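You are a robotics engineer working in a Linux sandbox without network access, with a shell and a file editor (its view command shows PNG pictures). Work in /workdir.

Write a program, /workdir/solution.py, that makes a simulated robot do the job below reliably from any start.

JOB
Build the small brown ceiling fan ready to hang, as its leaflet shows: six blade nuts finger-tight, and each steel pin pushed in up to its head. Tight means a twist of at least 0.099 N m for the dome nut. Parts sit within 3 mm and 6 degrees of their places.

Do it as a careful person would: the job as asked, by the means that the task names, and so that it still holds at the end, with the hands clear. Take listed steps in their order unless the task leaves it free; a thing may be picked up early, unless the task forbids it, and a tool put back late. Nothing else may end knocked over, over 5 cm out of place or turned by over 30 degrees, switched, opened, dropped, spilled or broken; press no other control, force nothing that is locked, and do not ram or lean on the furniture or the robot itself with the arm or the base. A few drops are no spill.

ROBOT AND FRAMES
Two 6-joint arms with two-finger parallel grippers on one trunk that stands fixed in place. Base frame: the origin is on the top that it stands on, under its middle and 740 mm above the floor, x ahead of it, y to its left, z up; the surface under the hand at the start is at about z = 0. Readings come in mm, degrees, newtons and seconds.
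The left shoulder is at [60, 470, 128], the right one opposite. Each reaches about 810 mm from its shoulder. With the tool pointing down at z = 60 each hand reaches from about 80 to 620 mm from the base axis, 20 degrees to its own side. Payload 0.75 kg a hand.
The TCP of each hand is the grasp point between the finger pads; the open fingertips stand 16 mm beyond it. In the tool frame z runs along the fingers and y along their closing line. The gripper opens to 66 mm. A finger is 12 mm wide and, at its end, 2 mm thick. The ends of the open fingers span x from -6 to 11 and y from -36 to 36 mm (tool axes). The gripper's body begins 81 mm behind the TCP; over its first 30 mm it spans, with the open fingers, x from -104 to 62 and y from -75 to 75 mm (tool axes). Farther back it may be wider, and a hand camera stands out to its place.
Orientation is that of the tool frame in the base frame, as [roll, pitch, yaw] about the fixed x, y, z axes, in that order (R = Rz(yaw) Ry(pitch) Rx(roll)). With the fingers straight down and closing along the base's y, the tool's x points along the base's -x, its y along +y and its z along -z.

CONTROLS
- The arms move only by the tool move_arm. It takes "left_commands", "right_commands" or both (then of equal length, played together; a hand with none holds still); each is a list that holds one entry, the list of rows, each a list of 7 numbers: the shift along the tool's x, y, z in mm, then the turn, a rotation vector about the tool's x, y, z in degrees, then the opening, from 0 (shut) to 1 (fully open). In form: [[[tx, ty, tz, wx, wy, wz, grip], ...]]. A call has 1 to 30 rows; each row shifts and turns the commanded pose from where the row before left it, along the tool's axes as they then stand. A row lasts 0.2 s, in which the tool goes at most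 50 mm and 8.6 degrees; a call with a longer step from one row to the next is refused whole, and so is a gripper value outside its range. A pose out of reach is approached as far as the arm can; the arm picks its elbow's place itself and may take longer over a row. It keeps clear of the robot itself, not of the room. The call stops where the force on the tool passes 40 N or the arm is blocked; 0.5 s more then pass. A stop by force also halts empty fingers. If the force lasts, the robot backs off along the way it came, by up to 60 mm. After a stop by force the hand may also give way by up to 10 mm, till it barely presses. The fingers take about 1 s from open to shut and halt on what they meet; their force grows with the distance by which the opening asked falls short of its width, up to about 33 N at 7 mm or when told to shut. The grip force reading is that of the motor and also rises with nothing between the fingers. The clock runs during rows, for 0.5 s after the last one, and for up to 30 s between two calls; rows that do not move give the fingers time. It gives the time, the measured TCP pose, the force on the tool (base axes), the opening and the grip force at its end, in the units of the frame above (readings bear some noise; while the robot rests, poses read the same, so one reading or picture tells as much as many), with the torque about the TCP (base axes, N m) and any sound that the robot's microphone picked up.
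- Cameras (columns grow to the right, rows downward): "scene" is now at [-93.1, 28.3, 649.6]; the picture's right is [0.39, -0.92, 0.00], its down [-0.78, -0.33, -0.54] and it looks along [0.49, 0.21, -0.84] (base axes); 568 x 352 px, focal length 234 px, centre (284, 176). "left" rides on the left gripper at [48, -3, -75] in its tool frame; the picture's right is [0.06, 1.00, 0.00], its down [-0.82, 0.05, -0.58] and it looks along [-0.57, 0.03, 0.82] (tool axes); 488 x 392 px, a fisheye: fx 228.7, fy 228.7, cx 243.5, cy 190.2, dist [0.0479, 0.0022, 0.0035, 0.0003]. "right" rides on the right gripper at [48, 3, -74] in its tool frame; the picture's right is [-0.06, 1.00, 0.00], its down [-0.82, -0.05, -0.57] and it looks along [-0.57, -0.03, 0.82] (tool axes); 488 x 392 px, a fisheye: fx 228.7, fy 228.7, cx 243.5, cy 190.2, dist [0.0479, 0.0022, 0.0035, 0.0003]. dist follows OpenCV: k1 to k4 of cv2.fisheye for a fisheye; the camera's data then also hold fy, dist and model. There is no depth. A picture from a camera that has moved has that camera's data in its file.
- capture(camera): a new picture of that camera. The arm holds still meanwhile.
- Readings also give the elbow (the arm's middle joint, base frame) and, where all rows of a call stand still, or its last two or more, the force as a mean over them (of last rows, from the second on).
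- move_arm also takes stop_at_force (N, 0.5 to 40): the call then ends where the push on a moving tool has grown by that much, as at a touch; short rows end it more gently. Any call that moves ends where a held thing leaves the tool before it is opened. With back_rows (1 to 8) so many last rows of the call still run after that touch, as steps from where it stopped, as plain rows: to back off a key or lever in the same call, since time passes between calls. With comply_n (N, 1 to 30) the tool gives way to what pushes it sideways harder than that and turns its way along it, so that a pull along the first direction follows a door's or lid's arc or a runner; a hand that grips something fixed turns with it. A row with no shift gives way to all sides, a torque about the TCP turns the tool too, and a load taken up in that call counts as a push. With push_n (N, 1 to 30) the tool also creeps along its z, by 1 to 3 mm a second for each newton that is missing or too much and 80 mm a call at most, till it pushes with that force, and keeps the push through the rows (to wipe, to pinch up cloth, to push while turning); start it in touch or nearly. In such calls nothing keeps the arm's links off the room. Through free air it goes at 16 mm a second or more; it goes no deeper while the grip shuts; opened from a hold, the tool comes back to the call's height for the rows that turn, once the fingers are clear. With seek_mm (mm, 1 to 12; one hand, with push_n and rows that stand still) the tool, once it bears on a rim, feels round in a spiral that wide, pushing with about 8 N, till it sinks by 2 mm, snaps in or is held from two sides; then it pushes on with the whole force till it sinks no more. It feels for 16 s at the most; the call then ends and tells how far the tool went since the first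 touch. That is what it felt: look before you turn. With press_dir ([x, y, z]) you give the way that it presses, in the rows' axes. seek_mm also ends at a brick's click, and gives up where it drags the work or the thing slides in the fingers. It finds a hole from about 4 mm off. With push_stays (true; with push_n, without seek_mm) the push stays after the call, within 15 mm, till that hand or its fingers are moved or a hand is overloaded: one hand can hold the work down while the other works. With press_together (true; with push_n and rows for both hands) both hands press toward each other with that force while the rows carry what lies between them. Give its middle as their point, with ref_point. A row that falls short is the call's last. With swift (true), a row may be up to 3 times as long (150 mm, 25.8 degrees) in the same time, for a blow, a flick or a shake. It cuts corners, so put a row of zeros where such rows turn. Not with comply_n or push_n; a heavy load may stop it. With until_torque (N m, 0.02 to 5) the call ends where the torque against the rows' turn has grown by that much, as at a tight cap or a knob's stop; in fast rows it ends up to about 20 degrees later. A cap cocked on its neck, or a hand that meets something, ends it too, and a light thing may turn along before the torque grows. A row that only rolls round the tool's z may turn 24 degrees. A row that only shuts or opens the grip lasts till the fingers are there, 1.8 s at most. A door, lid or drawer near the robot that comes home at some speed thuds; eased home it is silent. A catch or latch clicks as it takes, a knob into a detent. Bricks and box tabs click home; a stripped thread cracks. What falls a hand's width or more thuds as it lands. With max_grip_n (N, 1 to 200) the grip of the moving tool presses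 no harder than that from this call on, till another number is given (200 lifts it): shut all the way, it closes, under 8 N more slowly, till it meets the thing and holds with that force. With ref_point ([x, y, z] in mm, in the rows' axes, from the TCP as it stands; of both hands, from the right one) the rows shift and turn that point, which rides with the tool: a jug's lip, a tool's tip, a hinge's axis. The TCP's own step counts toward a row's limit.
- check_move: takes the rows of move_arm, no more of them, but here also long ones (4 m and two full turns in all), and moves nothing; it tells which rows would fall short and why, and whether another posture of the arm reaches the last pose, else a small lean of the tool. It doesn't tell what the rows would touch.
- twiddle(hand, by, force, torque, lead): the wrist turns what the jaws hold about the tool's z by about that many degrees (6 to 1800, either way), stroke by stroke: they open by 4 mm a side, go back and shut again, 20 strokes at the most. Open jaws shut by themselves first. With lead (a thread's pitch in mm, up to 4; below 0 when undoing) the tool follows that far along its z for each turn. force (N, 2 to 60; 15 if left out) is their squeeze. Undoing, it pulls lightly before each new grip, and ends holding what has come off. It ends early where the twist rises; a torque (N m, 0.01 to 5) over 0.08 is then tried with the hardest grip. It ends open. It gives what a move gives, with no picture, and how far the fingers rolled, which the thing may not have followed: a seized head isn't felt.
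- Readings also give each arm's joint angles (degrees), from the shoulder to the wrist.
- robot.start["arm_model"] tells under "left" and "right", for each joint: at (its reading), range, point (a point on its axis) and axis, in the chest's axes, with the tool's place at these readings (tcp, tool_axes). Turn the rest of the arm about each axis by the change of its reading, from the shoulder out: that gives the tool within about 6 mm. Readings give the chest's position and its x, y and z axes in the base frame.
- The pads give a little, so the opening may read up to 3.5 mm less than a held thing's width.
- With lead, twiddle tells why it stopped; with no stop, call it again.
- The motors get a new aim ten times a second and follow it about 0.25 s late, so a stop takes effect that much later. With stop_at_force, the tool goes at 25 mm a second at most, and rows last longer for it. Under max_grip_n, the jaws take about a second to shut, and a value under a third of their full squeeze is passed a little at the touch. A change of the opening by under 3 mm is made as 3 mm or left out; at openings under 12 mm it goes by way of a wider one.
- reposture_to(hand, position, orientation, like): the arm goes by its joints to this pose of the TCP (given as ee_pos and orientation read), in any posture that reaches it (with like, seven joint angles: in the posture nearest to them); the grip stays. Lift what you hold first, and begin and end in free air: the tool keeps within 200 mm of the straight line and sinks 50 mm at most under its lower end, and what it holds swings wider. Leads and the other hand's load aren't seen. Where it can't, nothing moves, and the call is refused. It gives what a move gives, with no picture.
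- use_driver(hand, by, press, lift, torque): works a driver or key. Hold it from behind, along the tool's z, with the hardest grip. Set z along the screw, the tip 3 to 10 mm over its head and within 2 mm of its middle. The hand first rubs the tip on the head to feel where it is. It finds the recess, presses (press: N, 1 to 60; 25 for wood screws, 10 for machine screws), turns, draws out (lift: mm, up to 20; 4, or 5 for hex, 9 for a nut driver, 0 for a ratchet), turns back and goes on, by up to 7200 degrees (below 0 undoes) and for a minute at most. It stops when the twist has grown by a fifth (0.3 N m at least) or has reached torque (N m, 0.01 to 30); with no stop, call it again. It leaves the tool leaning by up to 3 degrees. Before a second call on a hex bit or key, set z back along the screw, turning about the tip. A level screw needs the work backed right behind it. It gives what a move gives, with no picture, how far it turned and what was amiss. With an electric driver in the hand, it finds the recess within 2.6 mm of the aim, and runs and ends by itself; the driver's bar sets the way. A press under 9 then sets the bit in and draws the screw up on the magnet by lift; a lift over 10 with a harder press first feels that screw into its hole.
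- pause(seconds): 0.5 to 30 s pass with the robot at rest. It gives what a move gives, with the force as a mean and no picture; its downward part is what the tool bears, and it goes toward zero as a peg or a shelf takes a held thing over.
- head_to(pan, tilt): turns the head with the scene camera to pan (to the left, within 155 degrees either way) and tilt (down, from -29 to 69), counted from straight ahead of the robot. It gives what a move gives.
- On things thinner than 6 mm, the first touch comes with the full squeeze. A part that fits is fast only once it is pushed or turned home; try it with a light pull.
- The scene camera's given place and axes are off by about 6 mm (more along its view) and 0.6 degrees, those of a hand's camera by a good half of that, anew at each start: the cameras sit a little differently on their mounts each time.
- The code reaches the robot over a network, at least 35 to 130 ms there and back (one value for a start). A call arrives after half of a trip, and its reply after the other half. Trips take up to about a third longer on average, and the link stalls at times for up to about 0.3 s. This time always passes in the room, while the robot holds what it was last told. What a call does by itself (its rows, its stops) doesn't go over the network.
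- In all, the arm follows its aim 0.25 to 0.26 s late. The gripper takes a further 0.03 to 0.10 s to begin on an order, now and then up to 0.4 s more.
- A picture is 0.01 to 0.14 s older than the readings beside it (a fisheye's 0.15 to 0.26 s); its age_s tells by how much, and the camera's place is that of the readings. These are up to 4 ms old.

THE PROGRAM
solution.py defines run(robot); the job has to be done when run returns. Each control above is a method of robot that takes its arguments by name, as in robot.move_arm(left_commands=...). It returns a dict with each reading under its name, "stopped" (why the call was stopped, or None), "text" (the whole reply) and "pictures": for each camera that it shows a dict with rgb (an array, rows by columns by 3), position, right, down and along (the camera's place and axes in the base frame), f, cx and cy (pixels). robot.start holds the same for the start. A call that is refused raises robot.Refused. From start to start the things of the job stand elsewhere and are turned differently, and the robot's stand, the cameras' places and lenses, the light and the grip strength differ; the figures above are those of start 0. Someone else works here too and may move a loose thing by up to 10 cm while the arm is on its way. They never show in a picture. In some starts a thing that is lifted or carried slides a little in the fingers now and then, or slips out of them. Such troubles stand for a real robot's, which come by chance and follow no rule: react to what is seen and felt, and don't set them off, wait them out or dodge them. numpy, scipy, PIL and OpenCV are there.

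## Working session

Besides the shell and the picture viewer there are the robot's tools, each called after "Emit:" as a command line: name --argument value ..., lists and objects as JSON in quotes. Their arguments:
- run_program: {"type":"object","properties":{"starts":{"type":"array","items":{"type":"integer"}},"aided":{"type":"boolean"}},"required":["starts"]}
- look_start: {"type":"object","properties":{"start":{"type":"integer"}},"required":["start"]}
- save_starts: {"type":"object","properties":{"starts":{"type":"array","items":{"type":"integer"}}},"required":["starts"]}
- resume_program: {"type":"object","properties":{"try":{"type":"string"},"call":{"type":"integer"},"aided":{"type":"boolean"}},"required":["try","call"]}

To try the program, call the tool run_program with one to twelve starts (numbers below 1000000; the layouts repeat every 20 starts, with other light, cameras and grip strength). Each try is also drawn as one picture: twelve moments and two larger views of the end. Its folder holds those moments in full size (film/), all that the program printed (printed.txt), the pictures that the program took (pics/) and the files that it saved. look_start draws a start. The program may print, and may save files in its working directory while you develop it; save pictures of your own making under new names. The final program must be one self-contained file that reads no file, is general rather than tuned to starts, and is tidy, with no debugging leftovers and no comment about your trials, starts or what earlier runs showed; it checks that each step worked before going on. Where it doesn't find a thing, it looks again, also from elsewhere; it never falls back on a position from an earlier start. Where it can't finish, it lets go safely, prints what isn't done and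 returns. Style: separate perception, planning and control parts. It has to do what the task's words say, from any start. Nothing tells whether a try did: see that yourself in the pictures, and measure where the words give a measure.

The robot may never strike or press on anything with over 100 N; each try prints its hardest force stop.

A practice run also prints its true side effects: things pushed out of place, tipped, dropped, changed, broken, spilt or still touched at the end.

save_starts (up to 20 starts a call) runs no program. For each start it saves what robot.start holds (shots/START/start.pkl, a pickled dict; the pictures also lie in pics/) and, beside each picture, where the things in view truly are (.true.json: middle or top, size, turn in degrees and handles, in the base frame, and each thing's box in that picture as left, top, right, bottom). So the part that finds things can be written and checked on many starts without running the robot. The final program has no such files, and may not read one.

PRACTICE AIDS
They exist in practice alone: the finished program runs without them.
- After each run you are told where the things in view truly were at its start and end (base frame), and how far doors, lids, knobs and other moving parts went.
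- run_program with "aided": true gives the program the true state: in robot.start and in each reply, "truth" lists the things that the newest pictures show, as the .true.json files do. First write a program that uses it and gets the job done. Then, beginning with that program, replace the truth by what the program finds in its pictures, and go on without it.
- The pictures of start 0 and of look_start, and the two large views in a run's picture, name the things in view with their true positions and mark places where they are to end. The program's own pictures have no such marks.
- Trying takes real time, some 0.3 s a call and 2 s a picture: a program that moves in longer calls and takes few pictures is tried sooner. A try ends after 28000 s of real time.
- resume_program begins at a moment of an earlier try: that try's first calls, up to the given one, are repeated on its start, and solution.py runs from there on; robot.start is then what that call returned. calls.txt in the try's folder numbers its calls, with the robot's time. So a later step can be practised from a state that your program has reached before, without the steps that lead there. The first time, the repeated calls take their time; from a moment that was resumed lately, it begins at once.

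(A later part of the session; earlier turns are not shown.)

View /workdir/view/a.png

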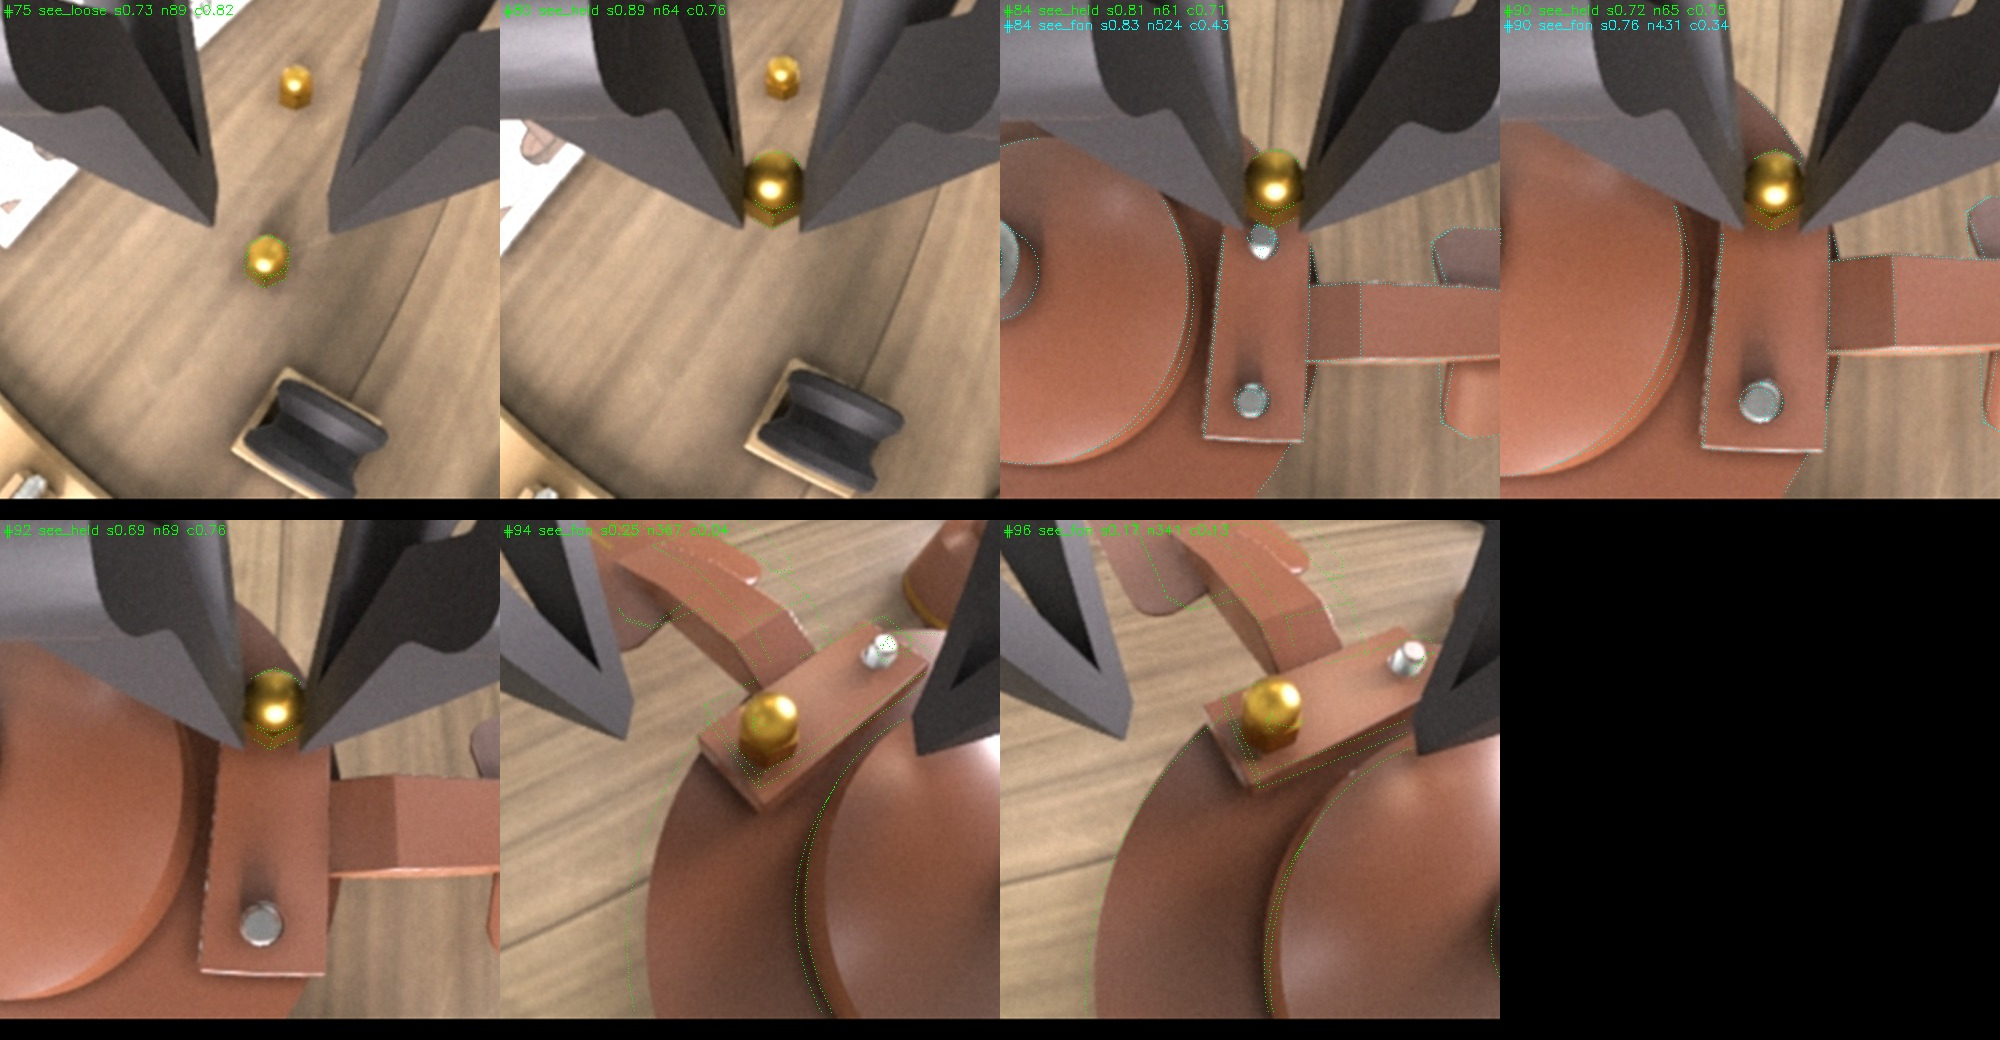

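```bash
cd /workdir && ls && ls src dev tools && wc -l src/*.py dev/*.py && cat src/a_geometry.py src/b_parts.py
```

```text
dev
pics
runs
shots
solution.py
src
start0
tools
view
dev:
V0.pkl
V2.pkl
V3.pkl
V8.pkl
W0.pkl
W3.pkl
W8.pkl
ba.py
ba1.py
ba1b.py
ba2.py
colors.py
d2.py
dbg.py
dims.py
fing.py
harness.py
kfit.py
kin.py
lib0.py
sol.py
t_cal.py
t_fing.py
t_scene.py
tracks0.pkl
tracks2.pkl
tracks3.pkl
tracks8.pkl
x1.py
x_survey.py

src:
a_geometry.py
b_parts.py
c_vision.py
d_chain.py
e_scene.py
f_planning.py
g_grasps.py
h_control.py
i_survey.py
j_handling.py

tools:
build.sh
crop.py
dbg.sh
mont.py
rect.py
zoom.py
   232 src/a_geometry.py
   166 src/b_parts.py
   337 src/c_vision.py
   188 src/d_chain.py
   161 src/e_scene.py
   158 src/f_planning.py
   112 src/g_grasps.py
   161 src/h_control.py
   117 src/i_survey.py
    97 src/j_handling.py
    26 dev/ba.py
    41 dev/ba1.py
    41 dev/ba1b.py
    45 dev/ba2.py
     6 dev/colors.py
    10 dev/d2.py
    26 dev/dbg.py
   104 dev/dims.py
    38 dev/fing.py
   125 dev/harness.py
    33 dev/kfit.py
    26 dev/kin.py
    41 dev/lib0.py
  1729 dev/sol.py
    18 dev/t_cal.py
    11 dev/t_fing.py
     5 dev/t_scene.py
    23 dev/x1.py
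     6 dev/x_survey.py
  4083 total
import itertools

import cv2
import numpy as np
from scipy.spatial import ConvexHull
from scipy.spatial.distance import cdist
from scipy.spatial.transform import Rotation

# ======================================================================================
# Geometry: poses are 4 x 4 matrices, lengths are in mm and angles in degrees
# ======================================================================================

EX, EY, EZ = np.eye(3)


def unit(v):
    v = np.asarray(v, float)
    return v / np.maximum(np.linalg.norm(v, axis=-1, keepdims=True), 1e-12)


def rot(vector):
    return Rotation.from_rotvec(np.array(vector, float), degrees=True).as_matrix()


def rotvec(R):
    return Rotation.from_matrix(R).as_rotvec(degrees=True)


def pose(p=(0, 0, 0), R=None):
    T = np.eye(4)
    T[:3, 3] = p
    if R is not None:
        T[:3, :3] = R
    return T


def shift(x=0.0, y=0.0, z=0.0):
    return pose((x, y, z))


def turn(x=0.0, y=0.0, z=0.0):
    return pose(R=rot((x, y, z)))


def inv(T):
    return pose(-T[:3, :3].T @ T[:3, 3], T[:3, :3].T)


def apply(T, points):
    return np.asarray(points, float) @ T[:3, :3].T + T[:3, 3]


def moved(T, vector):
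    """T shifted along the outer frame's axes."""
    return pose(vector) @ T


def nudged(T, step):
    """T shifted and turned along its own axes by a six-vector."""
    return T @ pose(step[:3], rot(step[3:]))


def difference(A, B):
    """The six-vector that nudges A to B."""
    D = inv(A) @ B
    return np.r_[D[:3, 3], rotvec(D[:3, :3])]


def distance(A, B):
    return float(np.linalg.norm(A[:3, 3] - B[:3, 3]))


def angle_between(a, b):
    return float(np.degrees(np.arccos(np.clip(unit(a) @ unit(b), -1, 1))))


def heading(v):
    return float(np.degrees(np.arctan2(v[1], v[0])))


def wrap(angle, period=360.0):
    return (angle + period / 2) % period - period / 2


def swing(a, b):
    """The smallest rotation that takes direction a to direction b."""
    return rot(unit(np.cross(a, b)) * angle_between(a, b))


def blend(A, B, s):
    R = A[:3, :3] @ rot(s * rotvec(A[:3, :3].T @ B[:3, :3]))
    return pose((1 - s) * A[:3, 3] + s * B[:3, 3], R)


def carried(T):
    """The matrix that rewrites a six-vector from the axes of T into the outer ones."""
    R = T[:3, :3]
    return np.block([[R, np.radians(np.cross(T[:3, 3], R.T).T)], [0 * R, R]])


def spread(sigmas, frame=None, thing=None):
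    """Covariance of the pose of a thing that may shift and turn along the axes of a frame."""
    A = np.eye(6) if frame is None else carried(inv(thing) @ frame)
    return A @ np.diag(np.square(sigmas)) @ A.T


def tilt_of(T):
    return angle_between(T[:3, 2], EZ)


def ramp(x, low, high):
    return np.clip((x - low) / (high - low), 0, 1)


def pointing(yaw=0.0, lean=0.0):
    """Tool attitude: fingers down, then leaning forward along the heading yaw."""
    return rot(yaw * EZ) @ rot(-lean * EY) @ np.diag([-1.0, 1.0, -1.0])


class Mesh:
    """A shape as triangles (to hide things) and edges (to be sought in pictures).

    An edge is a row of: two ends, the normals of its two faces, its kind and its paint.
    """

    SMOOTH, CREASE, MARK = 0, 1, 2

    def __init__(self, triangles=None, edges=None):
        self.triangles = np.zeros((0, 3, 3)) if triangles is None else triangles
        self.edges = np.zeros((0, 14)) if edges is None else edges

    def __add__(self, other):
        return Mesh(np.vstack([self.triangles, other.triangles]), np.vstack([self.edges, other.edges]))

    def at(self, T):
        e = self.edges
        R = T[:3, :3]
        edges = np.c_[apply(T, e[:, :3]), apply(T, e[:, 3:6]), e[:, 6:9] @ R.T, e[:, 9:12] @ R.T, e[:, 12:]]
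        return Mesh(apply(T, self.triangles), edges)

    def plain(self):
        """The same shape, only hiding things."""
        return Mesh(self.triangles)

    def keep(self, test):
        """The same shape with only those edges whose middles pass the test."""
        return Mesh(self.triangles, self.edges[test((self.edges[:, :3] + self.edges[:, 3:6]) / 2)])

    @staticmethod
    def solid(points, faces, paint):
        triangles = points[faces]
        normals = unit(np.cross(triangles[:, 1] - triangles[:, 0], triangles[:, 2] - triangles[:, 0]))
        sides = {}
        for k, face in enumerate(faces):
            for i in range(3):
                sides.setdefault(tuple(sorted((face[i], face[i - 1]))), []).append(k)
        index = np.array([[*ends, *pair] for ends, pair in sides.items() if len(pair) == 2])
        a, b, m, n = points[index[:, 0]], points[index[:, 1]], normals[index[:, 2]], normals[index[:, 3]]
        bend = (m * n).sum(1)
        edges = np.c_[a, b, m, n, bend < 0.8, np.full(len(a), paint)]
        return Mesh(triangles, edges[(bend < 0.9999) & (np.linalg.norm(a - b, axis=1) > 0.05)])


def lathe(profile, paint, sides=32):
    """A turned shape; its (radius, height) profile runs outward, up and inward again."""
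    r, z = np.array(profile, float).T
    a = np.arange(sides) * 2 * np.pi / sides
    r = np.maximum(r, 0.01)[:, None] * (1 + (np.pi / sides) ** 2 / 3 * (sides > 8))
    points = np.stack([r * np.cos(a), r * np.sin(a), z[:, None] + 0 * a], -1).reshape(-1, 3)
    faces = []
    for i in range(len(z) - 1):
        upper = 0 if i == len(z) - 2 and tuple(profile[0]) == tuple(profile[-1]) else i + 1
        for j in range(sides):
            k = (j + 1) % sides
            faces += [(i * sides + j, i * sides + k, upper * sides + k),
                      (i * sides + j, upper * sides + k, upper * sides + j)]
    return Mesh.solid(points, np.array(faces), paint)


def hull(points, paint):
    points = np.array(points, float)
    found = ConvexHull(points)
    faces = found.simplices.copy()
    t = points[faces]
    inward = (np.cross(t[:, 1] - t[:, 0], t[:, 2] - t[:, 0]) * found.equations[:, :3]).sum(1) < 0
    faces[inward] = faces[inward, ::-1]
    return Mesh.solid(points, faces, paint)


def box(xs, ys, zs, paint):
    return hull([(x, y, z) for x in xs for y in ys for z in zs], paint)


def mark(points, normals, paint):
    """The border of a hole or a stripe on a surface; it runs anticlockwise round its paint."""
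    a = np.array(points, float)
    n = np.broadcast_to(np.array(normals, float), a.shape)
    b = np.roll(a, -1, 0)
    return Mesh(edges=np.c_[a, b, n, unit(np.cross(b - a, n)), np.tile([Mesh.MARK, paint], (len(a), 1))])


def hole(radius, paint, barrel=None):
    """A round hole facing +z: in a plane, or across a barrel of that radius whose axis is y."""
    a = np.arange(20) * np.pi / 10
    x, y = radius * np.cos(a), radius * np.sin(a)
    if barrel is None:
        return mark(np.c_[x, y, 0 * a], EZ, paint)
    z = np.sqrt(barrel ** 2 - x ** 2)
    return mark(np.c_[x, y, z], np.c_[x, 0 * a, z] / barrel, paint)


def thinned(points, spacing):
    """One of the points from each cell of a grid."""
    return points[np.unique(np.round(points / spacing), axis=0, return_index=True)[1]]


class Lump:
    """A convex body: the planes of its faces, and points strewn over them."""

    def __init__(self, points, spacing=7.0):
        found = ConvexHull(points)
        bounds = np.vstack([np.c_[np.eye(3), -points.max(0)], np.c_[-np.eye(3), points.min(0)]])
        self.planes = np.unique(np.vstack([found.equations, bounds]).round(4), axis=0)
        self.corners = points[found.vertices]
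        self.middle = (points.min(0) + points.max(0)) / 2
        self.radius = np.linalg.norm(points - self.middle, axis=1).max()
        strewn = []
        for corners in points[found.simplices]:
            n = int(np.linalg.norm(corners - np.roll(corners, 1, 0), axis=1).max() / spacing * 1.5) + 1
            i, j = np.triu_indices(n + 1)
            strewn.append(np.c_[i, j - i, n - j] @ corners / n)
        self.skin = np.vstack([self.corners, thinned(np.vstack(strewn), spacing)])


# ======================================================================================
# The parts of the kit and the shape of the hand
# ======================================================================================

BROWN, STEEL, BRASS, BLACK, CREAM, SHADE = range(6)

DECK, STUD_TOP, STUD_RADIUS, STUD_SIDE = 72.0, 88.5, 68.48, 22.25
COLLAR, SPINDLE_TOP = 110.0, 138.0
PLATE, ROD_LENGTH, PIN_LENGTH = 6.4, 190.0, 38.0
ROD_HOLES, SHACKLE_HOLES = (15.0, 177.0), (15.0, 50.0)
FINGERTIP, FULL_OPENING = 16.0, 66.0


def drum(*levels, sides=16):
    """Corners of a convex turned lump, from (radius, height) pairs."""
    a = np.arange(sides) * 2 * np.pi / sides
    return np.vstack([np.c_[r * np.cos(a), r * np.sin(a), z + 0 * a] for r, z in levels])


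def brick(xs, ys, zs):
    return np.array([(x, y, z) for x in xs for y in ys for z in zs], float)


def mirrored(points):
    return np.array([(x, side * y, z) for x, y, z in points for side in (-1, 1)], float)


def cross_hole(height, barrel, radius=3.2):
    return sum((hole(radius, SHADE, barrel).at(shift(z=height) @ turn(x=a)) for a in (90, -90)), Mesh())


class Kind:
    """A kind of part: its looks, the convex lumps that it fills and its symmetry about z."""

    def __init__(self, name, paint, mesh, lumps, core, period=0):
        self.name, self.paint, self.mesh, self.period = name, paint, mesh, period
        self.lumps = [Lump(points) for points in lumps]
        self.core = np.array(core, float)
        self.skin = np.vstack([lump.skin for lump in self.lumps])
        self.middle = (self.skin.min(0) + self.skin.max(0)) / 2
        self.radius = np.linalg.norm(self.skin - self.middle, axis=1).max()


def stud_pairs():
    """Seats of the blades in the motor's frame."""
    return [turn(z=a) @ shift(STUD_RADIUS, 0, DECK) for a in (180, 300, 60)]


def make_motor():
    mesh = lathe([(0, 30), (66, 30), (70, 58), (88, 64), (88, DECK), (50, DECK), (50, 86), (30, 95), (12, 98),
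                  (12, COLLAR), (0, COLLAR)], BROWN, 48).keep(lambda p: p[:, 2] > 62)
    mesh += lathe([(0, COLLAR), (7.5, COLLAR), (7.5, SPINDLE_TOP - 1.7), (5.8, SPINDLE_TOP), (0, SPINDLE_TOP)],
                  STEEL, 24) + cross_hole(COLLAR + ROD_HOLES[0], 7.5)
    lumps = [drum((74.3, 0), (74.3, 62), sides=32), drum((88.5, 60), (88.5, DECK), sides=32),
             drum((50, DECK), (50, 86), (30, 95), (12, 98)), drum((12, 98), (12, COLLAR)),
             drum((7.5, COLLAR), (7.5, SPINDLE_TOP))]
    height = STUD_TOP - DECK
    stud = lathe([(0, 0), (3.75, 0), (3.75, height - 1), (2.75, height), (0, height)], STEEL, 12)
    for seat in stud_pairs():
        for y in (-STUD_SIDE, STUD_SIDE):
            mesh += stud.at(seat @ shift(y=y))
            lumps.append(apply(seat @ shift(y=y), drum((3.75, 0), (3.75, height), sides=8)))
    return Kind("motor", BROWN, mesh, lumps, drum((80, DECK), (55, 74), (25, 90), sides=9), 120)


def make_blade():
    plate = brick((-11.8, 14), (-33, 33), (0, PLATE))
    neck = mirrored([(12, 10.5, 0), (12, 10.5, 5), (25.5, 10.5, 16.5), (59, 10.5, 16.5), (104, 10.5, 6.6),
                     (104, 10.5, 0)])
    rim = [(60, 30), (70, 36), (209, 40), (225, 34), (232, 12)]
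    vane = mirrored([(x, y, z) for x, y in rim for z in (0, 1)] + [(62, 10, 5.5), (228, 10, 5.5)])
    mesh = hull(plate, BROWN) + hull(neck, BROWN) + hull(vane, BROWN)
    for side in (-1, 1):
        mesh += hole(4.1, SHADE).at(shift(0, side * STUD_SIDE, PLATE))
        mesh += mark([(x, 6 * side + y, 5.5) for x, y in ((125, -1.35), (212, -1.35), (212, 1.35), (125, 1.35))],
                     EZ, BRASS)
    core = mirrored([(0, 12, 4), (0, 29, 4), (25, 4, 9), (45, 4, 9)] + [(x, 26, 2) for x in range(75, 226, 30)])
    return Kind("blade", BROWN, mesh, [plate, neck, vane], core, 360)


def make_nut():
    dome = [(6.0, 8.7), (5.5, 11.5), (3.2, 14.1), (0, 15)]
    mesh = lathe([(0, 0), (7.5, 0), (7.5, 8.7), (0, 8.7)], BRASS, 6) + lathe([(0, 8.7)] + dome, BRASS, 16)
    return Kind("nut", BRASS, mesh, [drum((7.5, 0), (7.5, 8.7), (3.5, 15), sides=8)],
                drum((3, 5), (2, 10), sides=3), 60)


def make_rod():
    mesh = lathe([(0, 0), (14, 0), (14, 36), (10, 36), (10, ROD_LENGTH - 1.5), (8.5, ROD_LENGTH), (0, ROD_LENGTH)],
                 BROWN) + cross_hole(ROD_HOLES[0], 14) + cross_hole(ROD_HOLES[1], 10)
    return Kind("rod", BROWN, mesh, [drum((14, 0), (14, 36)), drum((10, 36), (10, ROD_LENGTH))],
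                [(0, 0, z) for z in range(10, 190, 17)], 180)


def make_pin():
    """The pin's origin is under its head, and z runs to its point."""
    mesh = lathe([(0, -9.5), (6.25, -9.5), (6.25, 0), (3, 0), (3, 34.7), (0.8, PIN_LENGTH), (0, PIN_LENGTH)],
                 STEEL, 16)
    lumps = [drum((6.25, -9.5), (6.25, 0), sides=8), drum((3, 0), (3, PIN_LENGTH), sides=6)]
    return Kind("pin", STEEL, mesh, lumps, [(0, 0, z) for z in (-7, -5, -3, 5, 13, 21, 29)])


def make_bell():
    mesh = lathe([(42, 0), (45, 0), (33, 43), (17, 52), (17, 66), (11, 66), (11, 49), (31, 41), (42, 0)], BROWN)
    return Kind("bell canopy", BROWN, mesh, [drum((45, 0), (33, 43), (17, 52)), drum((17, 52), (17, 66))],
                drum((36, 14), (29, 40), (15, 58), sides=6))


def make_ring():
    mesh = lathe([(11, 0), (18, 0), (18, 12), (11, 12), (11, 0)], CREAM).plain()
    face = mark(drum((18.05, 0), sides=32), EZ, CREAM) + mark(drum((11.03, 0), sides=32)[::-1], EZ, CREAM)
    mesh += face.at(shift(z=12)) + face.at(turn(x=180))
    return Kind("trim ring", CREAM, mesh, [drum((18, 0), (18, 12))], drum((14.5, 10), sides=8))


def make_cup():
    mesh = lathe([(11, 0), (17, 0), (17, 12), (44, 38.6), (44, 54), (41, 54), (41, 39), (14.6, 13.6), (11, 13.6),
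                  (11, 0)], BROWN)
    return Kind("cup canopy", BROWN, mesh, [drum((17, 0), (17, 12)), drum((17, 12), (44, 38.6), (44, 54))],
                drum((38, 48), (24, 26), sides=8))


def make_shackle():
    mesh = lathe([(0, 0), (14, 0), (14, 29.5), (0, 29.5)], STEEL) + cross_hole(SHACKLE_HOLES[0], 14)
    for side in (-1, 1):
        mesh += box((-12, 12), (10.5 * side, 14 * side), (29, 61), STEEL)
        mesh += hull(mirrored([(side * x, 14, z) for x, z in ((0, 29), (14, 29), (14, 42), (0, 31))]), STEEL)
        for y in (-14, 10.5):
            mesh += hole(3.2, SHADE).at(shift(0, side * y, SHACKLE_HOLES[1]) @ turn(x=90 * side))
    lumps = [drum((14, 0), (14, 29)), brick((-14, 14), (-14, 14), (29, 42)), brick((-12, 12), (-14, 14), (42, 61))]
    return Kind("shackle", STEEL, mesh, lumps, drum((7, 34), (9, 46), (11, 58), sides=4), 180)


def make_reel():
    half = [(4.3, 9.5), (13, 9.5), (15, 8.2), (15, 6), (11, 2.2)]
    profile = [(r, -z) for r, z in half] + half[::-1] + [(4.3, -9.5)]
    return Kind("reel", BLACK, lathe(profile, BLACK, 24), [drum((15, -9.5), (15, 9.5))],
                drum((8, -4), (8, 4), sides=4))


MOTOR, BLADE, NUT, ROD, PIN = make_motor(), make_blade(), make_nut(), make_rod(), make_pin()
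BELL, RING, CUP, SHACKLE, REEL = make_bell(), make_ring(), make_cup(), make_shackle(), make_reel()

KIT = {BLADE: 3, ROD: 1, BELL: 1, CUP: 1, RING: 1, REEL: 1, SHACKLE: 1, PIN: 3, NUT: 6}

# The ways in which each part may rest: its pose over the table, the turn that repeats it, and its holder if any
RESTS = {kind: [(np.eye(4), kind.period, None)] for kind in (MOTOR, BLADE, BELL, CUP, RING, SHACKLE, NUT)}
RESTS[ROD] = [(shift(z=10), 180, Lump(brick((-23, 23), (-23, 23), (0, 10))))]
RESTS[PIN] = [(shift(z=14.3) @ turn(x=90), 360, Lump(brick((-22, 22), (-40, 11), (0, 8))))]
RESTS[REEL] = [(shift(z=23) @ turn(x=90), 180, Lump(brick((-19, 19), (-16, 16), (0, 13)))),
               (shift(z=9.5), 0, None)]

# A finger's sections along the tool's z: z, x from and to, y from and to (beyond half the opening)
FINGER = np.array([(16, -1, 9.8, 0, 2), (0, -6.6, 12.5, 1.4, 9), (-38, -20, 20, 5, 27), (-53, -26, 29, 6.5, 35),
                   (-62, -24, 26, 2, 40), (-79, -20, 20, 0, 42)], float)
FINGER_EDGES = np.array([(9.6, -0.15, 15.8), (-0.8, -0.15, 16), (-26, 6.7, -54.9), (18.3, 6.1, -38.2),
                         (21, 28.9, -45.2)])
HAND_BODY = [brick((-18, 18), (-76, 76), (-103, -79)), brick((18, 62), (-23, 23), (-100, -78)),
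             brick((-106, -18), (-23, 23), (-138, -98)), drum((38, -103), (38, -200), sides=10)]


def finger_corners(width, side):
    return np.array([(x, side * (y + width / 2), z) for z, x0, x1, y0, y1 in FINGER
                     for x, y in ((x0, y0), (x1, y0), (x1, y1), (x0, y1))]).reshape(-1, 4, 3)
```

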